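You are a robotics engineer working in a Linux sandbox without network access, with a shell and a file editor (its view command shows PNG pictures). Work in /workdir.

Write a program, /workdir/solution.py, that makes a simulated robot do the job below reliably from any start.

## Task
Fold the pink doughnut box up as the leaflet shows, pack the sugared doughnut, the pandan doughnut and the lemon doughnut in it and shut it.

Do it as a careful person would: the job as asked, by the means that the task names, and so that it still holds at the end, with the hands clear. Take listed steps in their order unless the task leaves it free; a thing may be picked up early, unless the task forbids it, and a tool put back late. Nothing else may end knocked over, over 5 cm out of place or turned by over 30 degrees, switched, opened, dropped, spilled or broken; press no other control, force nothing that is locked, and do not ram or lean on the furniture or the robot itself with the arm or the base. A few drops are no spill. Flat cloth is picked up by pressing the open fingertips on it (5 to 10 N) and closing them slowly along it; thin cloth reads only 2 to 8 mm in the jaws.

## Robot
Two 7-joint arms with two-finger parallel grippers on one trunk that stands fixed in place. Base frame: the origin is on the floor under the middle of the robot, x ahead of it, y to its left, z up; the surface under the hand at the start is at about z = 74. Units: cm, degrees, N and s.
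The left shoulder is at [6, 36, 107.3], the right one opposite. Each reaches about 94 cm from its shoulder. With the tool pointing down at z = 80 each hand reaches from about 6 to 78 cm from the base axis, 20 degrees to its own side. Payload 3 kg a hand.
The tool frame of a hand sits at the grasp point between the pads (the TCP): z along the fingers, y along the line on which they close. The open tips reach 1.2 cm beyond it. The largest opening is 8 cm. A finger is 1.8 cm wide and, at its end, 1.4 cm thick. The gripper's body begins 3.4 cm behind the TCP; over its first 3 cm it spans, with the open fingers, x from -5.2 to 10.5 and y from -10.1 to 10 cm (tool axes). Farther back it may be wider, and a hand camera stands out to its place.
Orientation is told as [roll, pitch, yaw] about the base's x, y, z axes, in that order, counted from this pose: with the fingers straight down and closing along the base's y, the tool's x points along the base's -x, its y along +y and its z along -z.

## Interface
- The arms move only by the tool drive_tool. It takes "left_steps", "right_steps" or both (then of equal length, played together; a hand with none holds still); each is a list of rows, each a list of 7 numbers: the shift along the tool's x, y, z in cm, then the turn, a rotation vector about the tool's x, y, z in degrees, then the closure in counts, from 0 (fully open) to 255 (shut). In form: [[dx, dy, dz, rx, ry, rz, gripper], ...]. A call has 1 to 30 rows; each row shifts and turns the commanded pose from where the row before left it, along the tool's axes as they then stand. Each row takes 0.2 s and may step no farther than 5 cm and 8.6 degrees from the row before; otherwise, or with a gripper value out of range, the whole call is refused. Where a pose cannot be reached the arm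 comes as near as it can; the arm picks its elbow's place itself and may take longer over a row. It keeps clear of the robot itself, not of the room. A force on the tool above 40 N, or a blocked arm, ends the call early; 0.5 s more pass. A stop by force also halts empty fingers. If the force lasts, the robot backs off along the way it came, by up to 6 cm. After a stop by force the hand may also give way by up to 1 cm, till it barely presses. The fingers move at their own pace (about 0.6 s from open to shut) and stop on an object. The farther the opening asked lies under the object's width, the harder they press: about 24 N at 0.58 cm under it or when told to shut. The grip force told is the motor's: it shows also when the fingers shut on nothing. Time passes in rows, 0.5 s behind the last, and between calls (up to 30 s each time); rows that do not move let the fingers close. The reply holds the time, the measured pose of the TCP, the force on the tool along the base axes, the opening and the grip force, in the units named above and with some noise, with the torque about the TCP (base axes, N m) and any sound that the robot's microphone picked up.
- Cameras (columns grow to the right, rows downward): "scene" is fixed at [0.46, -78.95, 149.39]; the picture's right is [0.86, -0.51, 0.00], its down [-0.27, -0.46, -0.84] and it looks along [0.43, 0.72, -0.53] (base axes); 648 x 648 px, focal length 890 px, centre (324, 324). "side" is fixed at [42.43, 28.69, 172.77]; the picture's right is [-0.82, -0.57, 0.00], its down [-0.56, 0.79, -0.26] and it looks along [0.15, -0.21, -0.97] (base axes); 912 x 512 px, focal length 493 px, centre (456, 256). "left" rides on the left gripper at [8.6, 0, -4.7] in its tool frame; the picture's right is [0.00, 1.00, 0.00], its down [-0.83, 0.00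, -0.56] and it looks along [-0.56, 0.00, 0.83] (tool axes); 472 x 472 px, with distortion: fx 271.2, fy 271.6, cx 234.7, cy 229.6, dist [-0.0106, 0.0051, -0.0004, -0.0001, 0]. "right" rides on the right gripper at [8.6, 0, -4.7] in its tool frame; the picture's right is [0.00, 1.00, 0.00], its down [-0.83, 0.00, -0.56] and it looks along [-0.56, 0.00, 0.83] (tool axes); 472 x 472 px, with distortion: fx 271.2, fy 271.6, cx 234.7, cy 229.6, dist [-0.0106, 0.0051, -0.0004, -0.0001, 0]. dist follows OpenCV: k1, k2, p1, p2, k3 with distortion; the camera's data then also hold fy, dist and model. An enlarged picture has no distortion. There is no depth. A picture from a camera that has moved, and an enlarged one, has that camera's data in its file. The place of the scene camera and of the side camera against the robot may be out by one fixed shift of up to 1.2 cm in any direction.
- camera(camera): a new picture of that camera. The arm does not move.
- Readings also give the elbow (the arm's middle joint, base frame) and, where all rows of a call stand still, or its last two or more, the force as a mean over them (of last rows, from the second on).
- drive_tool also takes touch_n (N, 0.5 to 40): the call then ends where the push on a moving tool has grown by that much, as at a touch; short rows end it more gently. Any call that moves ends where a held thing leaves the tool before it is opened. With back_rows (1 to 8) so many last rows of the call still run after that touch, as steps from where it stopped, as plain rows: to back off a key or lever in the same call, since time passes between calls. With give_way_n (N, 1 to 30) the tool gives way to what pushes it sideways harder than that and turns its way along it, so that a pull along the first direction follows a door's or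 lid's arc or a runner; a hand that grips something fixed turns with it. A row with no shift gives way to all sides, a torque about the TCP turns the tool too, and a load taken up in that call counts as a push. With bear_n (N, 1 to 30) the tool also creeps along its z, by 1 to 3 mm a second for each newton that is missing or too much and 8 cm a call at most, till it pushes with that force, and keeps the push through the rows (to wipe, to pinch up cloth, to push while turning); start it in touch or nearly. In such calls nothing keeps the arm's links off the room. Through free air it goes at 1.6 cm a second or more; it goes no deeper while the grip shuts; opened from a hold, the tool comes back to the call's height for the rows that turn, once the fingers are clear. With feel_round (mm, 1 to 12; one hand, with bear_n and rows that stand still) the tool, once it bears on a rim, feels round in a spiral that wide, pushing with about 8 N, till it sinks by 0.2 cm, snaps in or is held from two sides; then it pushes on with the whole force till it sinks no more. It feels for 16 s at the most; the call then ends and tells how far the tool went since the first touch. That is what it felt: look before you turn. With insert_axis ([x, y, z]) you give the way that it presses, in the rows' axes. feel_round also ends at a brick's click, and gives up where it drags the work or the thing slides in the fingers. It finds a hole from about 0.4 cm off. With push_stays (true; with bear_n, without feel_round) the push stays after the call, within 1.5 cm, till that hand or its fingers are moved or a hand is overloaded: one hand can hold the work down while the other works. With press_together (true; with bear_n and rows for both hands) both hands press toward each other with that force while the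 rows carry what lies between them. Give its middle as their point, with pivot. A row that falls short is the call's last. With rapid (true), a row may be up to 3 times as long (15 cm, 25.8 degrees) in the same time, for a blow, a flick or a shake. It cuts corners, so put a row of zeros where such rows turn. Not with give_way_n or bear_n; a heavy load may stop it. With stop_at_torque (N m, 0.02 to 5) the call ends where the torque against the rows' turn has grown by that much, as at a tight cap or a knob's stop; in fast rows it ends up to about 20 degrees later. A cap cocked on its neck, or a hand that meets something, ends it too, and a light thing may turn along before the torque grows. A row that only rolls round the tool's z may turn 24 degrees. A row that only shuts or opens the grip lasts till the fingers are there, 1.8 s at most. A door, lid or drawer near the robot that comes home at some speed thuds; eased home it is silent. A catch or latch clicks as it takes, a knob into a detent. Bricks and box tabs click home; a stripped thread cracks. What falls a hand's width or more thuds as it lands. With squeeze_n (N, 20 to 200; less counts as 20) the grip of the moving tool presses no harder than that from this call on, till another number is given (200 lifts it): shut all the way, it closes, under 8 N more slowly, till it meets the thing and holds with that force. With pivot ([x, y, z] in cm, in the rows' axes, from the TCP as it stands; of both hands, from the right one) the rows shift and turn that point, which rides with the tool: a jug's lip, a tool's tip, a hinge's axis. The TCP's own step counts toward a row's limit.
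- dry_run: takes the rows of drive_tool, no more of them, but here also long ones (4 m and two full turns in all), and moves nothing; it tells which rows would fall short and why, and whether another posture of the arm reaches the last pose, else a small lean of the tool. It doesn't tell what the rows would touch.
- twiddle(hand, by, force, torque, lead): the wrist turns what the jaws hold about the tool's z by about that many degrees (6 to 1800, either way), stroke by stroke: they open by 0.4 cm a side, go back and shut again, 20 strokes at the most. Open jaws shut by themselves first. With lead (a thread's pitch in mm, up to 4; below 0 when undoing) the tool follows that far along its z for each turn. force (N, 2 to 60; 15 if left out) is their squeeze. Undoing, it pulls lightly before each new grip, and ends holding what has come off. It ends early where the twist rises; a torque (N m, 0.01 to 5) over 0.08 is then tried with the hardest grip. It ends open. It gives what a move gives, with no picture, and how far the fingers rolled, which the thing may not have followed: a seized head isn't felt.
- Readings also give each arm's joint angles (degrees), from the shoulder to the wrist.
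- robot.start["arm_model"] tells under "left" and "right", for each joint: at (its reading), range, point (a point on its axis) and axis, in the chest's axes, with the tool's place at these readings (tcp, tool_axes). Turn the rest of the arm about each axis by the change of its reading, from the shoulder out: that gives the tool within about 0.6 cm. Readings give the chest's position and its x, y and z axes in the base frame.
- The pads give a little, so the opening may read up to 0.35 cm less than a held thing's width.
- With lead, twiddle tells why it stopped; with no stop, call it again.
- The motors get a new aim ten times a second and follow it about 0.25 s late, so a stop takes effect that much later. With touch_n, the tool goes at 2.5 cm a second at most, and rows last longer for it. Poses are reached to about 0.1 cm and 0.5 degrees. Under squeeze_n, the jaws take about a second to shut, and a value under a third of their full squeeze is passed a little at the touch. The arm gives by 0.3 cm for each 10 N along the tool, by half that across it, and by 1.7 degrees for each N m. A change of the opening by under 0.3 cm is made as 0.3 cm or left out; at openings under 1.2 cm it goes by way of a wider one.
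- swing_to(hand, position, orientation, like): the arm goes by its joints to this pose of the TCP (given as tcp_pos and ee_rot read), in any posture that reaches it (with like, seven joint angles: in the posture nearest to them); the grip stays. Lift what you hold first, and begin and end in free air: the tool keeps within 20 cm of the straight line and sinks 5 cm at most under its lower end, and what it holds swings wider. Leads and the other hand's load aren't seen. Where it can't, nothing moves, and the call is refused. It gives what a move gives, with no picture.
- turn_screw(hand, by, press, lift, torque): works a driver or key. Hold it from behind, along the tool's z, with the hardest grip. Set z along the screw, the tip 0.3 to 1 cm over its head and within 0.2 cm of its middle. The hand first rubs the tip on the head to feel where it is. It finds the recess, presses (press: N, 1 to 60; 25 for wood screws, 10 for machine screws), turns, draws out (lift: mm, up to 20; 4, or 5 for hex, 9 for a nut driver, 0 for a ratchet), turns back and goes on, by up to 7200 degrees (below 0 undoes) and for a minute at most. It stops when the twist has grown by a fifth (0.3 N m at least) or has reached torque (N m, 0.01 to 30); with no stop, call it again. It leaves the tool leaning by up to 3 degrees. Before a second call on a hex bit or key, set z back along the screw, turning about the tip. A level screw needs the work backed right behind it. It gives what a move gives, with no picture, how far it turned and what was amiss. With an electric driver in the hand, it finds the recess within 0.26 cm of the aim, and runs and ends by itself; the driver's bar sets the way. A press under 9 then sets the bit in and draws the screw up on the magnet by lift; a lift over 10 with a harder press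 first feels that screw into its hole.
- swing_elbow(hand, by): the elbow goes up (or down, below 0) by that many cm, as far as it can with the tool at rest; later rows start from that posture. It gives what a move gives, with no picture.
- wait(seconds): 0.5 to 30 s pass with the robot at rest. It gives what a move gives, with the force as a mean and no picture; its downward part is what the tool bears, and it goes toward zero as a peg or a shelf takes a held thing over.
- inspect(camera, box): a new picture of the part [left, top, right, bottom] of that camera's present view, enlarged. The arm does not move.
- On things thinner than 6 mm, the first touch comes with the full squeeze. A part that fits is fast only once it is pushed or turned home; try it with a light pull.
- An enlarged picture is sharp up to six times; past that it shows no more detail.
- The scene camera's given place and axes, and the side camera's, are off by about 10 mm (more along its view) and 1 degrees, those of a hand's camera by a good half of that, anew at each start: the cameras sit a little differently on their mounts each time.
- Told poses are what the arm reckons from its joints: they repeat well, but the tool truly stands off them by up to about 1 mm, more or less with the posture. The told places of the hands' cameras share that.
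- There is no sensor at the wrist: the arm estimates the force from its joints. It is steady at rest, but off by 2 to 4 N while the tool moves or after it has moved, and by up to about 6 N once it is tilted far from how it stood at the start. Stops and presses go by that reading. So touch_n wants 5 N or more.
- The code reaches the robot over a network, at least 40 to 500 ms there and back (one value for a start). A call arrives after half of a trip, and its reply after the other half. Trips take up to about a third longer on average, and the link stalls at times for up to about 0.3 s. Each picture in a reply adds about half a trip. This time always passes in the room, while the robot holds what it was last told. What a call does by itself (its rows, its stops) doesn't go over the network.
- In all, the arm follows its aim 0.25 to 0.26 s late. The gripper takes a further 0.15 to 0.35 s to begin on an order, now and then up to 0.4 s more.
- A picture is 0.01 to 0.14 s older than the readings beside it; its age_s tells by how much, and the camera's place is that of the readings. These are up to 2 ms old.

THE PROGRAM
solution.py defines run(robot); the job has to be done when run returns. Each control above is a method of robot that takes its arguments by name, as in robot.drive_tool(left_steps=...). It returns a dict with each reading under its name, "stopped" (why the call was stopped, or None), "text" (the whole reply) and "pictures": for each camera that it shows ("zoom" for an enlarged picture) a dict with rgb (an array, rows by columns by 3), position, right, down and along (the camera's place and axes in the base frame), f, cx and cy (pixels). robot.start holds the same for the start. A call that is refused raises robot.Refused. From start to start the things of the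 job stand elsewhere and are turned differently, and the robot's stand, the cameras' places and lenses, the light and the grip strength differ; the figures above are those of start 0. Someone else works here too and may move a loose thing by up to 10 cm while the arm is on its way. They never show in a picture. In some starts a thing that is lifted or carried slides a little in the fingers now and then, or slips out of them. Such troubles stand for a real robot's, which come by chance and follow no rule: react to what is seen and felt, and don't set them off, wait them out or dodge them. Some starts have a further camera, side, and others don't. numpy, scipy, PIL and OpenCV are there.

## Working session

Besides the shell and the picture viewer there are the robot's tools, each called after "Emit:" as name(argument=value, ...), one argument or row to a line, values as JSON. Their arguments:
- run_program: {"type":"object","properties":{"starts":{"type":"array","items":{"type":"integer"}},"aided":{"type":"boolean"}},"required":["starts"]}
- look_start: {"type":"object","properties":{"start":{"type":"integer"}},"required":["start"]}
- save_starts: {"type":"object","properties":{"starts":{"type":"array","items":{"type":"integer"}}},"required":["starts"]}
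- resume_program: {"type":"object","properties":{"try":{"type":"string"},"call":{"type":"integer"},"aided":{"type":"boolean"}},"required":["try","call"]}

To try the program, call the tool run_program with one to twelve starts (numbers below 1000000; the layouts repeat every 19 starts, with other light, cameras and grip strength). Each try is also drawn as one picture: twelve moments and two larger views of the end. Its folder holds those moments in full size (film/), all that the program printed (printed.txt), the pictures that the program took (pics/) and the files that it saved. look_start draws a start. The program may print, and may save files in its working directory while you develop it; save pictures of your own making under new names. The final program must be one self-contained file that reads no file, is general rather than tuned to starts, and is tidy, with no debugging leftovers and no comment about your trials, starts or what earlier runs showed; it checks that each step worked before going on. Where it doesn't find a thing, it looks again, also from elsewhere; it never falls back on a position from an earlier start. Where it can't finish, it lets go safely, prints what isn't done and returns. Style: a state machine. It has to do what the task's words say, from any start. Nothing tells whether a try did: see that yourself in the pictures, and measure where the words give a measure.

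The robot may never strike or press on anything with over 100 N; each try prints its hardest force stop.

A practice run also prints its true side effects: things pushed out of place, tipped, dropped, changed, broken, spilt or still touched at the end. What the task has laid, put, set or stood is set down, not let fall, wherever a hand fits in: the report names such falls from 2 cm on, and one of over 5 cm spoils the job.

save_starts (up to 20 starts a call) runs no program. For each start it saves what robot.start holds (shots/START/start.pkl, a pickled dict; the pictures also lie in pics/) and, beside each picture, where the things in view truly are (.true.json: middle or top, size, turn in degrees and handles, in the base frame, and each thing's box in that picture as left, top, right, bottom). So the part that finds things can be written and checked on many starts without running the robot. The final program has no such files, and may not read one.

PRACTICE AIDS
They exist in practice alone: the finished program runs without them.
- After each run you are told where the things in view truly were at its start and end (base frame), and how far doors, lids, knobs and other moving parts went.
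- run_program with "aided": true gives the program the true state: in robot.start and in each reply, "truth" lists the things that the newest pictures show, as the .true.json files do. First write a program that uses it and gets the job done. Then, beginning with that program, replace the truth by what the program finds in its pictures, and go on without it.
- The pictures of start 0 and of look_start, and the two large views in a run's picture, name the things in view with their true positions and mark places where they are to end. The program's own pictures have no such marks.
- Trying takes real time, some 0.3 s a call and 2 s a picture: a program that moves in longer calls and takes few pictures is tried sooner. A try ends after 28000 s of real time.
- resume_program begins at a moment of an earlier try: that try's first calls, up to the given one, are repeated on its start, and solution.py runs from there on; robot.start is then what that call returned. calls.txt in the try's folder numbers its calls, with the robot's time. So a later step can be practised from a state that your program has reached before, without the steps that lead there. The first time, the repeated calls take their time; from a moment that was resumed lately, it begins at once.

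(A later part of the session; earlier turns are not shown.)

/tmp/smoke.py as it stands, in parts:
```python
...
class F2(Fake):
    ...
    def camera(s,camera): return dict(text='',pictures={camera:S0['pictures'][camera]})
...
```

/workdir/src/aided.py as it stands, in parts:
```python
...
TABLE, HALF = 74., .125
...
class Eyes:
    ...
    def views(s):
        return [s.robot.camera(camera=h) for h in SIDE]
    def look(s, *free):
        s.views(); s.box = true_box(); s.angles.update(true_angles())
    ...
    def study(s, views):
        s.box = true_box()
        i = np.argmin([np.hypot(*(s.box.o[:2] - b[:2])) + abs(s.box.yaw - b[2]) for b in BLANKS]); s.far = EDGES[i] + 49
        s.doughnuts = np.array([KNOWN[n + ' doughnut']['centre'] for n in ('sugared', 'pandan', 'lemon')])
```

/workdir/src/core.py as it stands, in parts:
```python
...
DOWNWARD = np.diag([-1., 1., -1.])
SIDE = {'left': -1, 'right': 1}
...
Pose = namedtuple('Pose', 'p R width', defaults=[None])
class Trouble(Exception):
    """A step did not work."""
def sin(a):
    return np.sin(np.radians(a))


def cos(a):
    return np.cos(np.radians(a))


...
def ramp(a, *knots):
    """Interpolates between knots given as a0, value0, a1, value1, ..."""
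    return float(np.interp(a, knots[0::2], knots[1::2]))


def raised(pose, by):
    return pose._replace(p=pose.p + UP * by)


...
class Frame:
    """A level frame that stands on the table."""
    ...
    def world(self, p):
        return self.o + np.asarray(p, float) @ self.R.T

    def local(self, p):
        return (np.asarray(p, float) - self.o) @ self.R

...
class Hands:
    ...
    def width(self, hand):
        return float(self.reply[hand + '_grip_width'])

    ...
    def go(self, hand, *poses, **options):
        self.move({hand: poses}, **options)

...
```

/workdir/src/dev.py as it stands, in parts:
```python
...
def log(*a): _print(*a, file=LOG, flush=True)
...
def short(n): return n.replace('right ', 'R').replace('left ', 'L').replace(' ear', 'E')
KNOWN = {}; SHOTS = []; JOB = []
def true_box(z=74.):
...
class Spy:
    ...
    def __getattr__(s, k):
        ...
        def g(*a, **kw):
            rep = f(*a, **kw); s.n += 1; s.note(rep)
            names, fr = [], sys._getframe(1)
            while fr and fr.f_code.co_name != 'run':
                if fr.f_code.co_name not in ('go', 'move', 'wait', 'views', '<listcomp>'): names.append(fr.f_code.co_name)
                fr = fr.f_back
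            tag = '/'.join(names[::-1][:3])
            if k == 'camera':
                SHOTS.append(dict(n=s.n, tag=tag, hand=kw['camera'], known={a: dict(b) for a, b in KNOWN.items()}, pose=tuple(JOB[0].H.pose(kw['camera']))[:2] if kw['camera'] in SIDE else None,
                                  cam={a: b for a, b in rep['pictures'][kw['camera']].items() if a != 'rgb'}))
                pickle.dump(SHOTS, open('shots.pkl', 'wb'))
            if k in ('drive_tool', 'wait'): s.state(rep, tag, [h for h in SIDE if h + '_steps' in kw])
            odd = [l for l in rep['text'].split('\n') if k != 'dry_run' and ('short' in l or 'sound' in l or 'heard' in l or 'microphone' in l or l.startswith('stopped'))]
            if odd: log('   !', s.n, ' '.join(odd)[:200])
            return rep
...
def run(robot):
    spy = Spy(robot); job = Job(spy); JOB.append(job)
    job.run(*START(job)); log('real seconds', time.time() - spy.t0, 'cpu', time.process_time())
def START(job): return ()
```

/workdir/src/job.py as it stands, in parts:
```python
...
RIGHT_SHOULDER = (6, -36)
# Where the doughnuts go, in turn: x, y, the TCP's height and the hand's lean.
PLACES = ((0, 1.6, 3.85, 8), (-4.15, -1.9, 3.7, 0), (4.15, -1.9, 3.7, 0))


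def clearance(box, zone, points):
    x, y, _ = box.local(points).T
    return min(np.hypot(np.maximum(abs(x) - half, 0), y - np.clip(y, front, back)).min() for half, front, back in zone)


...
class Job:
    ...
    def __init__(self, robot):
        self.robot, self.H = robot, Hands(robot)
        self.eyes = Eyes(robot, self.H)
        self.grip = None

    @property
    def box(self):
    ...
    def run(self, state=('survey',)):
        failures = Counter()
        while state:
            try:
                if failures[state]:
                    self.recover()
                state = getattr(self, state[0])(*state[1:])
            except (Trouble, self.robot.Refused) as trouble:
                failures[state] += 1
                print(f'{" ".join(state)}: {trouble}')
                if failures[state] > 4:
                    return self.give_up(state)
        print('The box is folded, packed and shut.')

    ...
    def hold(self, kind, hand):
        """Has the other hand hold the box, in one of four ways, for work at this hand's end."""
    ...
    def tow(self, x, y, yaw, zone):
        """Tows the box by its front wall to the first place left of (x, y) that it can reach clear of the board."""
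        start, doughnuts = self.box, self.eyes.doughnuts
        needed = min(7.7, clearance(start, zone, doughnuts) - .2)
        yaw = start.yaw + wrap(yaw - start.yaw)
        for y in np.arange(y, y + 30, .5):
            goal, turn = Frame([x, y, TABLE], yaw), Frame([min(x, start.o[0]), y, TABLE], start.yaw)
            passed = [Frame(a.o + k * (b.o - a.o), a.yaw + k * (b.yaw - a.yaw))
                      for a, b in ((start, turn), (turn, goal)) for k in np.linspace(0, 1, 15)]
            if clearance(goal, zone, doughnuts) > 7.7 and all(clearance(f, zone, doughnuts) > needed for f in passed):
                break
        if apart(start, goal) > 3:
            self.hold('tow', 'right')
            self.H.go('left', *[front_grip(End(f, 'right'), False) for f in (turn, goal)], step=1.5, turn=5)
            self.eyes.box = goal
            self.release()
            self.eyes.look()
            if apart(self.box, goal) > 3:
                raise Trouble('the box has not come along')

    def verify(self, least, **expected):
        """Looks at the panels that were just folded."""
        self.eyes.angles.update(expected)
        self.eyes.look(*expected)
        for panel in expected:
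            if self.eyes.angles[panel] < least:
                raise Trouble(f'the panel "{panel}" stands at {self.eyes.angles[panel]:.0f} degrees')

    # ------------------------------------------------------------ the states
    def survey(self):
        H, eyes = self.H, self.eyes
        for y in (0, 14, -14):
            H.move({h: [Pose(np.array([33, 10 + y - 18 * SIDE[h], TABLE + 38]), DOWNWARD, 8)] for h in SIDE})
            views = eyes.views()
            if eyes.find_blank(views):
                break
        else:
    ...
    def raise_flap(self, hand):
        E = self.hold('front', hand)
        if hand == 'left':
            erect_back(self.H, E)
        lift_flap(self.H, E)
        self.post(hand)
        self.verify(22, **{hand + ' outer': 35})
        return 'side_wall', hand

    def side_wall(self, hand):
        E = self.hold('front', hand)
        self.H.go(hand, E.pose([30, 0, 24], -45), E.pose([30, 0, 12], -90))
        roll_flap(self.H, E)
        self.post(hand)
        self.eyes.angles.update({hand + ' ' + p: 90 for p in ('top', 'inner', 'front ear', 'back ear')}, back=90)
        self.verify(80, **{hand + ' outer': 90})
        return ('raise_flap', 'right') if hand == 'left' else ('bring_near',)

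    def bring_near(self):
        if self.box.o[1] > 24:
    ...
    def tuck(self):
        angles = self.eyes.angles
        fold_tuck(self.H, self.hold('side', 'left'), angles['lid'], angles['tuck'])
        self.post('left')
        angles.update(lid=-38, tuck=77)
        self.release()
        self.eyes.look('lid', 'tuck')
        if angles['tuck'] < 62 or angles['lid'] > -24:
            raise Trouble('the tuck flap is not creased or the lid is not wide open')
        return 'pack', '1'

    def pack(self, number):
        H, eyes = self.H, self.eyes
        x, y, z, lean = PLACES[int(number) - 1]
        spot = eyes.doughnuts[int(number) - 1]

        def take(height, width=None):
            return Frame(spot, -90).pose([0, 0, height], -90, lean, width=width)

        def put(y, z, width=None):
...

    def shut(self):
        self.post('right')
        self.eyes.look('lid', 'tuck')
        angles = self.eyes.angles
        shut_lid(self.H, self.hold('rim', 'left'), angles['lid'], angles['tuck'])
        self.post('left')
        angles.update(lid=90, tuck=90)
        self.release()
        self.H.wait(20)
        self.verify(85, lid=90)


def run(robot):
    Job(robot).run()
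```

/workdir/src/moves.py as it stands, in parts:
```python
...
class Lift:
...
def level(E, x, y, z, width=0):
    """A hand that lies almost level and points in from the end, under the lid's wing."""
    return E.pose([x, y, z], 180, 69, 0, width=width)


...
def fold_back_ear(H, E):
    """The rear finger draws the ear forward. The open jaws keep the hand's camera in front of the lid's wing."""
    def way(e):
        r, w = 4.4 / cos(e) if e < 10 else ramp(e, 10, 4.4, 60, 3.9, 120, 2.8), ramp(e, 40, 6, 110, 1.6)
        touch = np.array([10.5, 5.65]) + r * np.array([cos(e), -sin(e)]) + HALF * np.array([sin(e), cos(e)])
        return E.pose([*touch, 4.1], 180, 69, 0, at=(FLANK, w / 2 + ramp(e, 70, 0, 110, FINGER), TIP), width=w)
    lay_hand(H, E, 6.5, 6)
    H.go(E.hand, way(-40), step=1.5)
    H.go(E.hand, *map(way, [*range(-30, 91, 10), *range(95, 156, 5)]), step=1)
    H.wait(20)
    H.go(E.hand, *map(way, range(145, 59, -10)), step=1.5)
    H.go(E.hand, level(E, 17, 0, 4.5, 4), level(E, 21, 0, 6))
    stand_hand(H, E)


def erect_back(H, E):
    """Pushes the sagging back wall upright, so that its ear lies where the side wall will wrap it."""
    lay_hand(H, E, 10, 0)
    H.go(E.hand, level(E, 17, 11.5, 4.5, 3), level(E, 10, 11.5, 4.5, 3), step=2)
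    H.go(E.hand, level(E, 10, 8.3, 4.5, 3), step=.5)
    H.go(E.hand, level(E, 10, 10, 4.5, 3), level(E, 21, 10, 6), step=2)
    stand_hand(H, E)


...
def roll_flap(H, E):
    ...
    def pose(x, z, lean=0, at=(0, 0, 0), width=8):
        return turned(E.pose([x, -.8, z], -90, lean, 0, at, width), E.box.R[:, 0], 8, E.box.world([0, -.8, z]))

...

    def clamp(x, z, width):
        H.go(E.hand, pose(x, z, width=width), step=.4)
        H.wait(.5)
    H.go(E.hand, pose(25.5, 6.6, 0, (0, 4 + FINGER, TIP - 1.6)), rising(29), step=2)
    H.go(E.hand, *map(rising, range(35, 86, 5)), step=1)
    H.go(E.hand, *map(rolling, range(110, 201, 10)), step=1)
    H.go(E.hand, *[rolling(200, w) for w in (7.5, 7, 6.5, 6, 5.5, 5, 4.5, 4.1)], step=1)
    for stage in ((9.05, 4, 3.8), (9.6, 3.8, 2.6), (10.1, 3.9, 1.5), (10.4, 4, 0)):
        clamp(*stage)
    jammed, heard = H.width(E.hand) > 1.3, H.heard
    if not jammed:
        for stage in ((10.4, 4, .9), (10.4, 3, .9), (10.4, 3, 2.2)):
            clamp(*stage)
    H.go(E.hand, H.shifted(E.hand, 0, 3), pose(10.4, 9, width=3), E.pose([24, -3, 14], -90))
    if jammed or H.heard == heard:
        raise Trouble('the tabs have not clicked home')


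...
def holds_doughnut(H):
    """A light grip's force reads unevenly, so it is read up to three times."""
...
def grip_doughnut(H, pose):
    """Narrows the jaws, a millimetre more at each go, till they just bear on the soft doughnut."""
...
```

```bash
cd /workdir && python3 - <<'EOF'
def sub(f, a, b):
    s = open(f).read(); assert s.count(a) == 1, (f, a, s.count(a)); open(f, 'w').write(s.replace(a, b))
sub('src/moves.py', "ramp(e, 40, 6, 110, 1.6)", "ramp(e, 35, 6, 85, 2.2, 100, 0)")
sub('src/moves.py', '''    H.go(E.hand, *map(way, range(145, 59, -10)), step=1.5)
    H.go(E.hand, level(E, 17, 0, 4.5, 4), level(E, 21, 0, 6))
''', '''    H.go(E.hand, *map(way, range(145, 104, -10)), level(E, 13, 1.5, 3.9), level(E, 21, 1, 6), step=1.5)
''')
sub('src/moves.py', '''level(E, 17, 11.5, 4.5, 3), level(E, 10, 11.5, 4.5, 3), step=2)
    H.go(E.hand, level(E, 10, 8.3, 4.5, 3), step=.5)
    H.go(E.hand, level(E, 10, 10, 4.5, 3), level(E, 21, 10, 6), step=2)''', '''level(E, 18, 11.5, 4.1, 3), level(E, 10, 11.5, 4.1, 3), step=2)
    H.go(E.hand, level(E, 10, 8.3, 4.1, 3), step=.5)
    H.go(E.hand, level(E, 10, 10.5, 4.1, 3), level(E, 18, 10.5, 4.1), level(E, 21, 10, 6), step=2)''')

s = open('src/job.py').read()
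a, b = s.index("    def pack(self, number):"), s.index("    def shut(self):")
s = s[:a] + '''    def pack(self, name):
        H, eyes = self.H, self.eyes
        self.seek(name)
        if not eyes.packed(name):
            place = self.free_place()
            self.take(name, place.lean)
            self.put(name, place)
        return ('shut',) if name == DOUGHNUTS[-1] else ('pack', DOUGHNUTS[DOUGHNUTS.index(name) + 1])

''' + s[b:]
s = s.replace("return 'pack', '1'", "return 'pack', DOUGHNUTS[0]")
a = s.index("    # ------------------------------------------------------------ the states")
s = s[:a] + '''    # ------------------------------------------------------------ doughnuts
    def seek(self, name):
        """Looks for a doughnut from over its last place, then from farther round."""
        H, eyes = self.H, self.eyes
        last, box = eyes.doughnuts[name][:2], self.box.o[:2]
        for x, y in (last - [8, 0], box - [6, 6], box - [8, 22], last - [14, 12], last - [-2, 12], box - [16, 0]):
            H.go('right', raised(H.aim['right'], max(0, TABLE + 26 - H.aim['right'].p[2])),
                 Pose(np.array([np.clip(x, 30, 62), min(y, 18), TABLE + 28]), DOWNWARD, 7.5))
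            if name in eyes.find_doughnuts():
                return
        raise Trouble(f'the {name} doughnut is nowhere to be seen')

    def free_place(self):
        """The first place in the box that no doughnut lies on."""
        inside = [self.box.local(p) for name, p in self.eyes.doughnuts.items() if self.eyes.packed(name)]
        return max(PLACES, key=lambda place: min([4.6] + [np.hypot(*(p[:2] - place[:2])) for p in inside]))

    def grip_bearing(self, name):
        """The hand's turn that keeps its fingers off the other doughnuts and its body off the box."""
        spot, others = self.eyes.doughnuts[name], [p for n, p in self.eyes.doughnuts.items() if n != name]

        def room(turn):
            across = np.outer([-1, 1], [-sin(turn), cos(turn), 0])
            fingers = min(np.hypot(*(spot + 4.5 * a - p)[:2]) for a in across for p in others) - 3.4
            return min(.5, fingers, clearance(self.box, ((11, -6, 12),), spot + 10 * across) - 3)
        return max((0, 20, -20, 40, -40, 60, -60, 80), key=room) - 90

    def take(self, name, lean):
        H, eyes = self.H, self.eyes

        def over(height, back=0):
            return Frame(eyes.doughnuts[name], bearing).pose([0, -back, height], -90, lean)
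        for height, back in ((12, 4), (6, 1)):
            for _ in range(3):
                spot, bearing = eyes.doughnuts[name], self.grip_bearing(name)
                H.go('right', over(height, back))
                if name not in eyes.find_doughnuts():
                    raise Trouble(f'the {name} doughnut is no longer in its place')
                if np.linalg.norm(eyes.doughnuts[name] - spot) < 2:
                    break
        H.go('right', over(4), over(.8), step=2)
        grip_doughnut(H, over(.8))
        H.go('right', over(5), step=1.5)

    def put(self, name, place):
        H, eyes = self.H, self.eyes
        x, y, z, lean = place

        def over(y, z, width=None, x=x):
            return self.box.pose([x, y, z], -90, lean, width=width)

        def carry(*poses, step):
            H.go('right', *poses, step=step)
            if not holds_doughnut(H):
                raise Trouble(f'the {name} doughnut has slipped out of the fingers')
        carry(over(-4, 7.5, x=23), step=2.5)
        eyes.look()
        carry(over(-4, 11.5, x=22), over(-4, 11.5), step=2.5)
        eyes.look()
        front = min(y, -.5)
        H.go('right', over(front, 11), over(front, z + 2), over(min(y, .5), z + .5), over(y, z), step=1)
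        H.go('right', *[over(y, z, 5.8)] * 3)
        eyes.doughnuts[name] = self.box.world([x, y, 1.35])
        H.go('right', over(min(y, .5), z + 1), over(front, z + 4), over(front, 14, 7.5), step=2)
        H.go('right', self.box.pose([x, -3, 24], -90, width=8))
        if name not in eyes.find_doughnuts() or not eyes.packed(name):
            raise Trouble(f'the {name} doughnut is not in the box')

''' + s[a:]
s = s.replace('''# Where the doughnuts go, in turn: x, y, the TCP's height and the hand's lean.
PLACES = ((0, 1.6, 3.85, 8), (-4.15, -1.9, 3.7, 0), (4.15, -1.9, 3.7, 0))
''', '''DOUGHNUTS = ('sugared', 'pandan', 'lemon')
Place = namedtuple('Place', 'x y z lean')    # for a doughnut in the box: where the TCP lets go, and how the hand leans
PLACES = (Place(0, 1.6, 3.85, 8), Place(-4.15, -1.9, 3.7, 0), Place(4.15, -1.9, 3.7, 0))
''')
s = s.replace("start, doughnuts = self.box, self.eyes.doughnuts", "start, doughnuts = self.box, list(self.eyes.doughnuts.values())")
open('src/job.py', 'w').write(s)

s = open('src/aided.py').read()
s = s.replace("s.doughnuts = np.array([KNOWN[n + ' doughnut']['centre'] for n in ('sugared', 'pandan', 'lemon')])",
 """s.doughnuts = {n: np.array(KNOWN[n + ' doughnut']['centre']) for n in DOUGHNUTS}
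    def find_doughnuts(s):
        s.robot.camera(camera='right'); s.doughnuts = {n: np.array(KNOWN[n + ' doughnut']['centre']) for n in DOUGHNUTS}
        log('   doughnuts', *[s.box.local(p) for p in s.doughnuts.values()]); return DOUGHNUTS
    def packed(s, n):
        return all(abs(s.box.local(s.doughnuts[n])[:2]) < [10, 5.5])""")
s = s.replace("return [s.robot.camera(camera=h) for h in SIDE]", "return [s.robot.camera(camera=h) for h in SIDE if s.H.pose(h).p[2] > TABLE + 9]")
open('src/aided.py', 'w').write(s)
EOF
grep -n 'reaches' src/job.py src/moves.py; cat /tmp/smoke.py; cat /tmp/t5.py | head -40; ./v 067_start13 '/side_wall/p' 200 | sed -n '1,22p'
```

```text
import sys,os,runpy; sys.path.insert(0,'/workdir'); os.chdir('/tmp')
from fake import *
class F2(Fake):
    def reply(s):
        r=super().reply()
        for h in ('left','right'):
            if s.w[h]==0: r[h+'_grip_width']=.6
        r['text']='click'; r['truth']=[dict(name='pink doughnut box',centre=[50,20,74.1],yaw=-90,tilt=0)]+[dict(name=n+' doughnut',centre=[50,-10-9*i,76.3]) for i,n in enumerate(('lemon','pandan','sugared'))]; return r
    def wait(s,seconds):
        assert .5<=seconds<=30; return super().wait(seconds)
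    def camera(s,camera): return dict(text='',pictures={camera:S0['pictures'][camera]})
runpy.run_path('/workdir/solution.py')['run'](F2())
import sys,time,re,json,glob; sys.path.insert(0,'/workdir')
from fake import *
for f in ('core','aided','moves','job'): exec(open(f'/workdir/src/{f}.py').read())
import fake
def layout(i):
    T={}
    for f in glob.glob(f'/workdir/shots/{i}/pics/*.true.json'):
        for t in json.load(open(f))['things']: T[t['name']]=t
    return np.array([T[n+' doughnut']['centre'] for n in ('sugared','pandan','lemon')])
class Eyes(Eyes):
    def views(s): return []
    def look(s,*f): pass
    def find_blank(s,v): b=BLANKS[I]; s.box=Frame([b[0],b[1],74],b[2]); return True
    def study(s,v): s.far=EDGES[I]+49; s.doughnuts=layout(I)
class F2(Fake):
    def reply(s):
        r=super().reply()
        for h in SIDE:
            if s.w[h]==0: r[h+"_grip_width"]=.6
        r['text']='click'; return r
    def drive_tool(s,**kw):
        r=super().drive_tool(**kw); b=s.brief()
        names,fr=[],sys._getframe(1)
        while fr.f_code.co_name!='run':
            if fr.f_code.co_name not in ('go','move'): names.append(fr.f_code.co_name)
            fr=fr.f_back
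        b=' '.join(x for x in re.split(' (?=[LR]:)',b) if re.search('SHORT|r7[12]',x))
        if b: OUT.append(('/'.join(names[::-1]),b))
        if names[0]=='tow': OUT.append(('to',str(np.round(s.arms['left'].p[:2]))))
        return r
for I in eval(sys.argv[1]):
    OUT=[]; j=Job(F2()); print=lambda *a:None; j.run(); del print
    seen={}
    for n,b in OUT: seen.setdefault(n,[]).append(b)
    print(I,j.box.o[:2],' | '.join(f'{n} {b[0] if n!="to" else b[1::2] if 0 else sorted(set(b))}' for n,b in seen.items()))
170 side_wall t497 L(-29.9,-0.2,12.2)F(-1,-0,0)w8.0 box(0.0,0.0,0.2)y0 
171 side_wall/roll_flap t499 L(-28.0,-0.9,6.5)F(-4,-2,4)w8.0 box(0.1,-0.0,0.1)y0 Linner=4 Louter=32 Ltop=8
172 side_wall/roll_flap t504 L(-16.9,-0.6,11.5)F(-1,0,0)w8.0 box(0.0,0.0,0.1)y0 LbackE=88 Louter=82
173 side_wall/roll_flap t507 L(-10.8,-1.0,7.3)F(0,-0,3)w8.0 box(0.0,0.0,0.1)y0 Linner=48 Louter=90 Ltop=60
174 side_wall/roll_flap t509 L(-8.9,-1.0,7.3)F(-1,-1,1)w4.1 box(0.0,0.0,0.1)y0 LbackE=92 Linner=42 Ltop=67
175 side_wall/roll_flap/clamp t512 L(-8.9,-0.8,4.3)F(0,0,3)w3.8 box(0.1,-0.0,0.1)y0 Linner=68 Ltop=76
176 side_wall/roll_flap/clamp t513  box(0.1,-0.0,0.1)y0 
177 side_wall/roll_flap/clamp t514 L(-9.5,-0.8,4.1)F(-2,-2,4)w2.6 box(0.2,-0.0,0.1)y0 Linner=79 Ltop=79
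178 side_wall/roll_flap/clamp t515  box(0.2,-0.0,0.1)y0 
179 side_wall/roll_flap/clamp t517 L(-10.2,-0.8,4.2)F(1,-2,-0)w1.5 box(0.2,-0.0,0.2)y0 LbackE=90 Linner=107 Ltop=68
180 side_wall/roll_flap/clamp t518 L(-10.2,-0.7,3.9)F(-2,1,1)w1.6 R(5.4,-5.5,4.8)F(-1,-0,3)w0.3 box(0.0,0.1,0.1)y0 Linner=103
181 side_wall/roll_flap/clamp t519  box(0.0,0.1,0.2)y0 Ltop=70
182 side_wall/roll_flap/clamp t520 L(-10.5,-0.8,3.9)F(-0,0,0)w0.9 box(0.0,0.1,0.2)y0 Linner=111
183 side_wall/roll_flap/clamp t521  box(0.0,0.1,0.2)y0 
184 side_wall/roll_flap/clamp t522 L(-10.5,-0.8,4.0)F(-1,-1,-0)w0.9 box(0.0,0.1,0.1)y0 
185 side_wall/roll_flap/clamp t523  box(0.0,0.1,0.2)y0 
186 side_wall/roll_flap/clamp t524 L(-10.4,-0.7,3.7)F(-2,-6,22)w1.0 box(0.0,0.1,0.1)y0 Linner=101 Ltop=78
187 side_wall/roll_flap/clamp t526  box(0.0,0.1,0.1)y0 
188 side_wall/roll_flap/clamp t527 L(-10.4,-0.7,3.7)F(-0,-2,2)w2.1 box(0.0,0.1,0.2)y0 back=88 Linner=99
189 side_wall/roll_flap/clamp t528  box(0.0,0.1,0.2)y0 
190 side_wall/roll_flap t532 L(-24.0,-3.0,14.0)F(0,-1,-0)w3.0 box(0.1,0.1,0.2)y0 
PRINT side_wall left: the tabs have not clicked home
```

```bash
cd /workdir && python3 - <<'EOF'
def sub(f, a, b):
    s = open(f).read(); assert s.count(a) == 1, (f, a, s.count(a)); open(f, 'w').write(s.replace(a, b))
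sub('src/moves.py', '''    for stage in ((9.05, 4, 3.8), (9.6, 3.8, 2.6), (10.1, 3.9, 1.5), (10.4, 4, 0)):
        clamp(*stage)
    jammed, heard = H.width(E.hand) > 1.3, H.heard
''', '''    for stage in ((9.05, 4, 3.8), (9.6, 3.8, 2.6), (10.1, 3.9, 1.5), (10.4, 4, 0)):
        clamp(*stage)
    jammed = H.width(E.hand) > 1.3
''')
sub('src/moves.py', '''    if jammed or H.heard == heard:
        raise Trouble('the tabs have not clicked home')
''', '''    if jammed:
        raise Trouble('the inner wall does not lie against the outer one')
''')
sub('src/job.py', '''        E = self.hold('front', hand)
        self.H.go(hand, E.pose([30, 0, 24], -45), E.pose([30, 0, 12], -90))
''', '''        E, heard = self.hold('front', hand), self.H.heard
        self.H.go(hand, E.pose([30, 0, 24], -45), E.pose([30, 0, 12], -90))
''')
sub('src/job.py', '''        self.verify(80, **{hand + ' outer': 90})
''', '''        self.verify(80, **{hand + ' outer': 90})
        if self.H.heard == heard and not self.failures['side_wall', hand]:    # tabs that are home already stay silent
            raise Trouble('the tabs have not clicked home')
''')
sub('src/job.py', "        self.grip = None\n\n    @property", "        self.grip, self.failures = None, Counter()\n\n    @property")
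s = open('src/job.py').read()
s = s.replace("        failures = Counter()\n", "").replace(" failures[state]", " self.failures[state]")
open('src/job.py', 'w').write(s)
sub('/tmp/t5.py', "return np.array([T[n+' doughnut']['centre'] for n in ('sugared','pandan','lemon')])", "return {n: np.array(T[n+' doughnut']['centre']) for n in ('sugared','pandan','lemon')}")
sub('/tmp/t5.py', "    def views(s): return []\n", "    def views(s): return []\n    def find_doughnuts(s): return DOUGHNUTS\n")
sub('/tmp/t5.py', "print=lambda *a:None;", "print=lambda *a:OUT.append(('P',a[0])) if 'shut.' not in a[0] else 0;")
sub('src/dev.py', "('go', 'move', 'wait', 'views', '<listcomp>')", "('go', 'move', 'wait', 'views', 'carry', '<listcomp>')")
EOF
sed -n 22,50p src/job.py; ./build.sh core.py aided.py moves.py job.py dev.py; python3 /tmp/smoke.py | tail -3; time python3 /tmp/t5.py "range(19)" | cut -c1-330
```

```text
class Job:
    """The state machine. A state acts, looks at what came of it and names the next state, or raises Trouble."""

    def __init__(self, robot):
        self.robot, self.H = robot, Hands(robot)
        self.eyes = Eyes(robot, self.H)
        self.grip, self.failures = None, Counter()

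    @property
    def box(self):
        return self.eyes.box

    def run(self, state=('survey',)):
        while state:
            try:
                if self.failures[state]:
                    self.recover()
                state = getattr(self, state[0])(*state[1:])
            except (Trouble, self.robot.Refused) as trouble:
                self.failures[state] += 1
                print(f'{" ".join(state)}: {trouble}')
                if self.failures[state] > 4:
                    return self.give_up(state)
        print('The box is folded, packed and shut.')

    def recover(self):
        self.withdraw()
turn_blank: the box has not come along
turn_blank: the box has not come along
Not done: turn_blank and all that comes after it.
0 [51. 20.] to ['[38. 13.]', '[45. 20.]']
1 [49.  23.5] to ['[32. 16.]', '[43. 23.]']
2 [50.5 20. ] to ['[33. 12.]', '[45. 20.]']
3 [50. 20.] to ['[33. 12.]', '[44. 20.]']
4 [48.5 20. ] to ['[31. 25.]', '[43. 20.]', '[43. 27.]']
5 [50. 20.] to ['[37. 18.]', '[44. 20.]', '[45. 26.]']
6 [50. 20.] to ['[38. 20.]', '[44. 20.]', '[45. 28.]']
7 [50. 22.] to ['[37. 25.]', '[44. 22.]', '[45. 35.]']
8 [49.5 20. ] to ['[32. 15.]', '[44. 20.]']
9 [50. 20.] to ['[44. 20.]', '[45. 26.]', '[48. 19.]']
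10 [50. 20.] to ['[43. 18.]', '[44. 20.]', '[45. 25.]']
11 [50. 26.] to ['[41. 28.]', '[44. 26.]', '[45. 37.]'] | tuck/fold_tuck L:r43 SHORT5.8 j6m0 jump43 | tuck/post L:r44 SHORT10.5 j6m0 | shut/shut_lid L:r55 SHORT10.2 j6m0 | shut/post L:r42 SHORT10.5 j6m0
12 [49.5 23. ] to ['[32. 20.]', '[44. 23.]']
13 [50.5 20. ] to ['[33. 12.]', '[45. 20.]'] | pack/put/carry R:r58 SHORT15.0 j1m0 | pack/put R:r60 SHORT16.4 j1m0 | pack/seek R:r59 SHORT11.5 j1m0 | shut/post R:r60 SHORT9.2 j1m0
14 [51. 23.] to ['[37. 12.]', '[45. 23.]']
15 [51. 20.] to ['[37. 12.]', '[45. 20.]']
16 [50. 20.] to ['[33. 25.]', '[44. 20.]', '[44. 28.]']
17 [51. 20.] to ['[38. 16.]', '[45. 20.]']
18 [50. 20.] to ['[38. 22.]', '[44. 20.]', '[45. 31.]']
real	0m29.573s
user	0m29.696s
sys	0m0.050s
```

```bash
cd /workdir && sed -i 's/if self.failures\[state\] > 4:/if self.failures[state] >= ATTEMPTS:/' src/job.py && sed -i "s/^DOUGHNUTS = ('sugared'/ATTEMPTS = 5\nDOUGHNUTS = ('sugared'/" src/job.py && python3 - <<'EOF'
s = open('/workdir/src/dev.py').read()
s = s.replace("KNOWN = {}; SHOTS", "ATTEMPTS = 3\nclass Late(Exception): pass\nKNOWN = {}; SHOTS")
s = s.replace("            names, fr = [], sys._getframe(1)\n", "            if rep.get('clock', 0) > 1600: raise Late\n            names, fr = [], sys._getframe(1)\n")
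s = s.replace("    job.run(*START(job)); log(", "    with suppress(Late): job.run(*START(job))\n    log(")
open('/workdir/src/dev.py', 'w').write(s)
EOF
./build.sh core.py aided.py moves.py job.py dev.py; python3 /tmp/smoke.py | tail -2
```

```text
turn_blank: the box has not come along
Not done: turn_blank and all that comes after it.
```

Emit:
run_program(
  starts=[0,2,4,7,9,11,13,14,22,27],
  aided=true,
)

```text
start 0: the program ran to its end; ended at 1012 s after 387 calls; force stops 0; side effects: none; picture: runs/068_start0/film.png
truly, at the start (base frame, cm): pink doughnut box middle [52.3, 26.1, 74.1], turned -143.0 degrees; sugared doughnut middle [53.8, -22.0, 76.3], turned -67.0 degrees; pink doughnut box inside top [52.6, 25.8, 74.3], turned -143.0 degrees; pandan doughnut middle [61.8, -18.5, 76.3], turned -67.0 degrees; lemon doughnut middle [69.9, -15.0, 76.3], turned -67.0 degrees; pink doughnut box right outer wall middle [41.0, 17.7, 74.1], turned to -0.0 degrees (shut 90.0, open 0.0); pink doughnut box right back ear middle [47.1, 11.3, 74.1], turned to 0.0 degrees (shut 90.0, open 0.0); pink doughnut box right wall top middle [38.1, 15.6, 74.1], turned to 0.0 degrees (shut 90.0, open 0.0); pink doughnut box right front ear middle [36.7, 25.4, 74.1], turned to -0.0 degrees (shut 90.0, open 0.0); pink doughnut box back wall middle [57.6, 18.9, 74.1], turned to -0.0 degrees (shut 90.0, open 0.0); pink doughnut box front wall middle [47.0, 33.2, 74.1], turned to 0.0 degrees (shut 90.0, open 0.0); pink doughnut box right inner wall middle [35.3, 13.5, 74.1], turned to 0.0 degrees (shut 90.0, open 0.0); serving board middle [61.8, -18.5, 74.6], turned -67.0 degrees; pink doughnut box right lid wing middle [53.1, 4.7, 74.1], turned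 to 0.0 degrees (shut 90.0, open 0.0); pink doughnut box lid middle [62.8, 11.9, 74.1], turned to -0.0 degrees (shut 90.0, open 0.0); pink doughnut box left outer wall middle [63.7, 34.5, 74.1], turned to -0.0 degrees (shut 90.0, open 0.0)
truly, at the end (base frame, cm): pink doughnut box middle [50.8, 20.4, 74.1], turned -89.0 degrees; sugared doughnut middle [52.4, 20.3, 75.4], turned -69.0 degrees; pandan doughnut middle [49.0, 24.4, 75.4], turned -67.0 degrees; lemon doughnut middle [49.1, 16.1, 75.4], turned -66.0 degrees; pink doughnut box left wall top middle [50.5, 31.0, 80.7], turned to 81.6 degrees (shut 90.0, open 0.0); pink doughnut box right wall top middle [51.0, 9.9, 80.7], turned to 83.5 degrees (shut 90.0, open 0.0); pink doughnut box left lid wing middle [50.6, 30.0, 78.0], turned to 93.4 degrees (shut 90.0, open 0.0); pink doughnut box right lid wing middle [51.1, 10.8, 78.0], turned to 92.3 degrees (shut 90.0, open 0.0); pink doughnut box left outer wall middle [50.5, 31.3, 77.4], turned to 89.6 degrees (shut 90.0, open 0.0); pink doughnut box right outer wall middle [51.0, 9.6, 77.4], turned to 89.6 degrees (shut 90.0, open 0.0); pink doughnut box left inner wall middle [50.5, 30.6, 77.6], turned to 97.7 degrees (shut 90.0, open 0.0); pink doughnut box right inner wall middle [51.0, 10.3, 77.5], turned to 95.9 degrees (shut 90.0, open 0.0); pink doughnut box left back ear middle [53.6, 31.0, 77.2], turned to 89.5 degrees (shut 90.0, open 0.0); pink doughnut box left front ear middle [47.3, 30.9, 77.3], turned to 89.5 degrees (shut 90.0, open 0.0); pink doughnut box lid middle [50.8, 20.4, 80.4], turned to 91.2 degrees (shut 90.0, open 0.0); pink doughnut box back wall middle [56.3, 20.6, 77.4], turned to 91.2 degrees (shut 90.0, open 0.0)
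truly, parts that move: pink doughnut box right outer wall turns from 90 (shut) to 0 (open) degrees: -0 at the start, -0.6 to 90.4 on the way, 89.6 at the end; pink doughnut box right back ear turns from 90 (shut) to 0 (open) degrees: 0 at the start, -23.9 to 128.4 on the way, 89.5 at the end; pink doughnut box right wall top turns from 90 (shut) to 0 (open) degrees: 0 at the start, -0.6 to 99.3 on the way, 83.5 at the end; pink doughnut box right front ear turns from 90 (shut) to 0 (open) degrees: -0 at the start, -13 to 156.7 on the way, 89.5 at the end; pink doughnut box back wall turns from 90 (shut) to 0 (open) degrees: -0 at the start, -0 to 146.2 on the way, 91.2 at the end; pink doughnut box front wall turns from 90 (shut) to 0 (open) degrees: 0 at the start, 0 to 142.5 on the way, 89.2 at the end; pink doughnut box right inner wall turns from 90 (shut) to 0 (open) degrees: 0 at the start, 0 to 109.2 on the way, 95.9 at the end; pink doughnut box right lid wing turns from 90 (shut) to 0 (open) degrees: 0 at the start, 0 to 154.5 on the way, 92.3 at the end
pack sugared: the sugared doughnut has slipped out of the fingers
The box is folded, packed and shut.

start 2: the program ran to its end; ended at 566 s after 187 calls; force stops 1, the hardest at 40 N; side effects: none; picture: runs/068_start2/film.png
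truly, at the start (base frame, cm): pink doughnut box middle [40.0, 4.5, 74.1], turned -85.0 degrees; sugared doughnut middle [48.2, -31.3, 76.3], turned -24.0 degrees; pink doughnut box inside top [40.4, 4.6, 74.3], turned -85.0 degrees; pandan doughnut middle [51.9, -23.3, 76.3], turned -24.0 degrees; lemon doughnut middle [55.5, -15.2, 76.3], turned -24.0 degrees; pink doughnut box back wall middle [48.9, 5.4, 74.1], turned to -0.0 degrees (shut 90.0, open 0.0); pink doughnut box lid middle [57.6, 6.2, 74.1], turned to -0.0 degrees (shut 90.0, open 0.0); pink doughnut box left back ear middle [47.5, 18.3, 74.1], turned to 0.0 degrees (shut 90.0, open 0.0); pink doughnut box right back ear middle [49.9, -7.6, 74.1], turned to 0.0 degrees (shut 90.0, open 0.0); pink doughnut box left lid wing middle [56.4, 18.3, 74.1], turned to 0.0 degrees (shut 90.0, open 0.0); pink doughnut box left outer wall middle [38.6, 18.6, 74.1], turned to -0.0 degrees (shut 90.0, open 0.0); pink doughnut box right lid wing middle [58.7, -5.8, 74.1], turned to 0.0 degrees (shut 90.0, open 0.0); pink doughnut box right outer wall middle [41.3, -9.5, 74.1], turned to -0.0 degrees (shut 90.0, open 0.0); pink doughnut box front wall middle [31.1, 3.7, 74.1], turned to 0.0 degrees (shut 90.0, open 0.0); pink doughnut box tuck flap middle [65.9, 7.0, 74.1], turned to -0.0 degrees (shut 90.0, open 0.0); pink doughnut box left wall top middle [38.3, 22.1, 74.1], turned to 0.0 degrees (shut 90.0, open 0.0)
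truly, at the end (base frame, cm): pink doughnut box middle [55.2, 20.9, 74.1], turned -90.0 degrees; sugared doughnut middle [49.1, -31.4, 76.3], turned -29.0 degrees; pandan doughnut middle [53.3, -23.7, 76.3], turned -29.0 degrees; lemon doughnut middle [57.4, -16.0, 76.3], turned -29.0 degrees; pink doughnut box left lid wing middle [57.3, 33.0, 83.6], turned to 0.1 degrees (shut 90.0, open 0.0); pink doughnut box right lid wing middle [57.3, 8.8, 83.6], turned to 0.1 degrees (shut 90.0, open 0.0); pink doughnut box tuck flap middle [50.0, 20.9, 85.7], turned to 50.9 degrees (shut 90.0, open 0.0); pink doughnut box lid middle [57.3, 20.9, 83.6], turned to 65.7 degrees (shut 90.0, open 0.0); pink doughnut box right back ear middle [61.8, 7.9, 77.2], turned to -9.1 degrees (shut 90.0, open 0.0); pink doughnut box left back ear middle [61.9, 33.8, 77.1], turned to -11.9 degrees (shut 90.0, open 0.0); pink doughnut box left front ear middle [48.0, 33.8, 76.9], turned to -11.4 degrees (shut 90.0, open 0.0); pink doughnut box right front ear middle [48.1, 7.9, 76.9], turned to -11.4 degrees (shut 90.0, open 0.0); pink doughnut box left inner wall middle [55.2, 42.1, 74.2], turned to -0.0 degrees (shut 90.0, open 0.0); pink doughnut box right inner wall middle [55.3, -0.4, 74.2], turned to 0.1 degrees (shut 90.0, open 0.0); pink doughnut box left wall top middle [55.2, 38.5, 74.2], turned to 0.1 degrees (shut 90.0, open 0.0); pink doughnut box right wall top middle [55.3, 3.2, 74.2], turned to -0.1 degrees (shut 90.0, open 0.0)
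truly, parts that move: pink doughnut box back wall turns from 90 (shut) to 0 (open) degrees: -0 at the start, -0 to 148.9 on the way, 80.6 at the end; pink doughnut box lid turns from 90 (shut) to 0 (open) degrees: -0 at the start, -0 to 110.7 on the way, 65.7 at the end; pink doughnut box left back ear turns from 90 (shut) to 0 (open) degrees: 0 at the start, -31.5 to 0.1 on the way, -11.9 at the end; pink doughnut box right back ear turns from 90 (shut) to 0 (open) degrees: 0 at the start, -31.5 to 0.3 on the way, -9.1 at the end; pink doughnut box left lid wing turns from 90 (shut) to 0 (open) degrees: 0 at the start, 0 to 0.2 on the way, 0.1 at the end; pink doughnut box left outer wall turns from 90 (shut) to 0 (open) degrees: -0 at the start, -0.2 to 0.6 on the way, 0 at the end; pink doughnut box right lid wing turns from 90 (shut) to 0 (open) degrees: 0 at the start, 0 to 0.2 on the way, 0.1 at the end; pink doughnut box right outer wall turns from 90 (shut) to 0 (open) degrees: -0 at the start, -0.4 to 0.8 on the way, 0 at the end
front_wall: the panel "front" stands at 1 degrees
front_wall: a pose is out of reach
square_blank: the box does not stay in its place
square_blank: a pose is out of reach
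square_blank: the box has not come along
Not done: square_blank and all that comes after it.

start 4: the program ran to its end; ended at 295 s after 100 calls; force stops 1, the hardest at 40 N; side effects: none; picture: runs/068_start4/film.png
truly, at the start (base frame, cm): pink doughnut box middle [41.5, 20.3, 74.1], turned -73.0 degrees; sugared doughnut middle [37.2, -8.0, 76.3], turned -122.0 degrees; pink doughnut box inside top [41.9, 20.4, 74.3], turned -73.0 degrees; pandan doughnut middle [44.7, -12.6, 76.3], turned -122.0 degrees; lemon doughnut middle [52.2, -17.3, 76.3], turned -122.0 degrees; serving board middle [44.7, -12.6, 74.6], turned -122.0 degrees; pink doughnut box left lid wing middle [54.9, 37.0, 74.1], turned to 0.0 degrees (shut 90.0, open 0.0); pink doughnut box lid middle [58.4, 25.4, 74.1], turned to -0.0 degrees (shut 90.0, open 0.0); pink doughnut box left back ear middle [46.1, 35.3, 74.1], turned to 0.0 degrees (shut 90.0, open 0.0); pink doughnut box back wall middle [50.1, 22.9, 74.1], turned to -0.0 degrees (shut 90.0, open 0.0); pink doughnut box tuck flap middle [66.4, 27.8, 74.1], turned to -0.0 degrees (shut 90.0, open 0.0); yellow t-shirt middle [72.0, -32.1, 77.6], its own corners (two of the hem, then the upper outer ends) [[80.0, -32.2, 74.2], [72.7, -33.2, 74.2], [67.3, -22.9, 74.1], [77.5, -40.5, 74.1]], the middle of its top edge [63.7, -30.8, 74.5], 19% lying open; pink doughnut box left outer wall middle [37.4, 33.8, 74.1], turned to -0.0 degrees (shut 90.0, open 0.0); pink doughnut box right inner wall middle [47.7, 0.0, 74.1], turned to 0.0 degrees (shut 90.0, open 0.0); pink doughnut box left wall top middle [36.4, 37.2, 74.1], turned to 0.0 degrees (shut 90.0, open 0.0); pink doughnut box right lid wing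 middle [61.9, 13.8, 74.1], turned to 0.0 degrees (shut 90.0, open 0.0)
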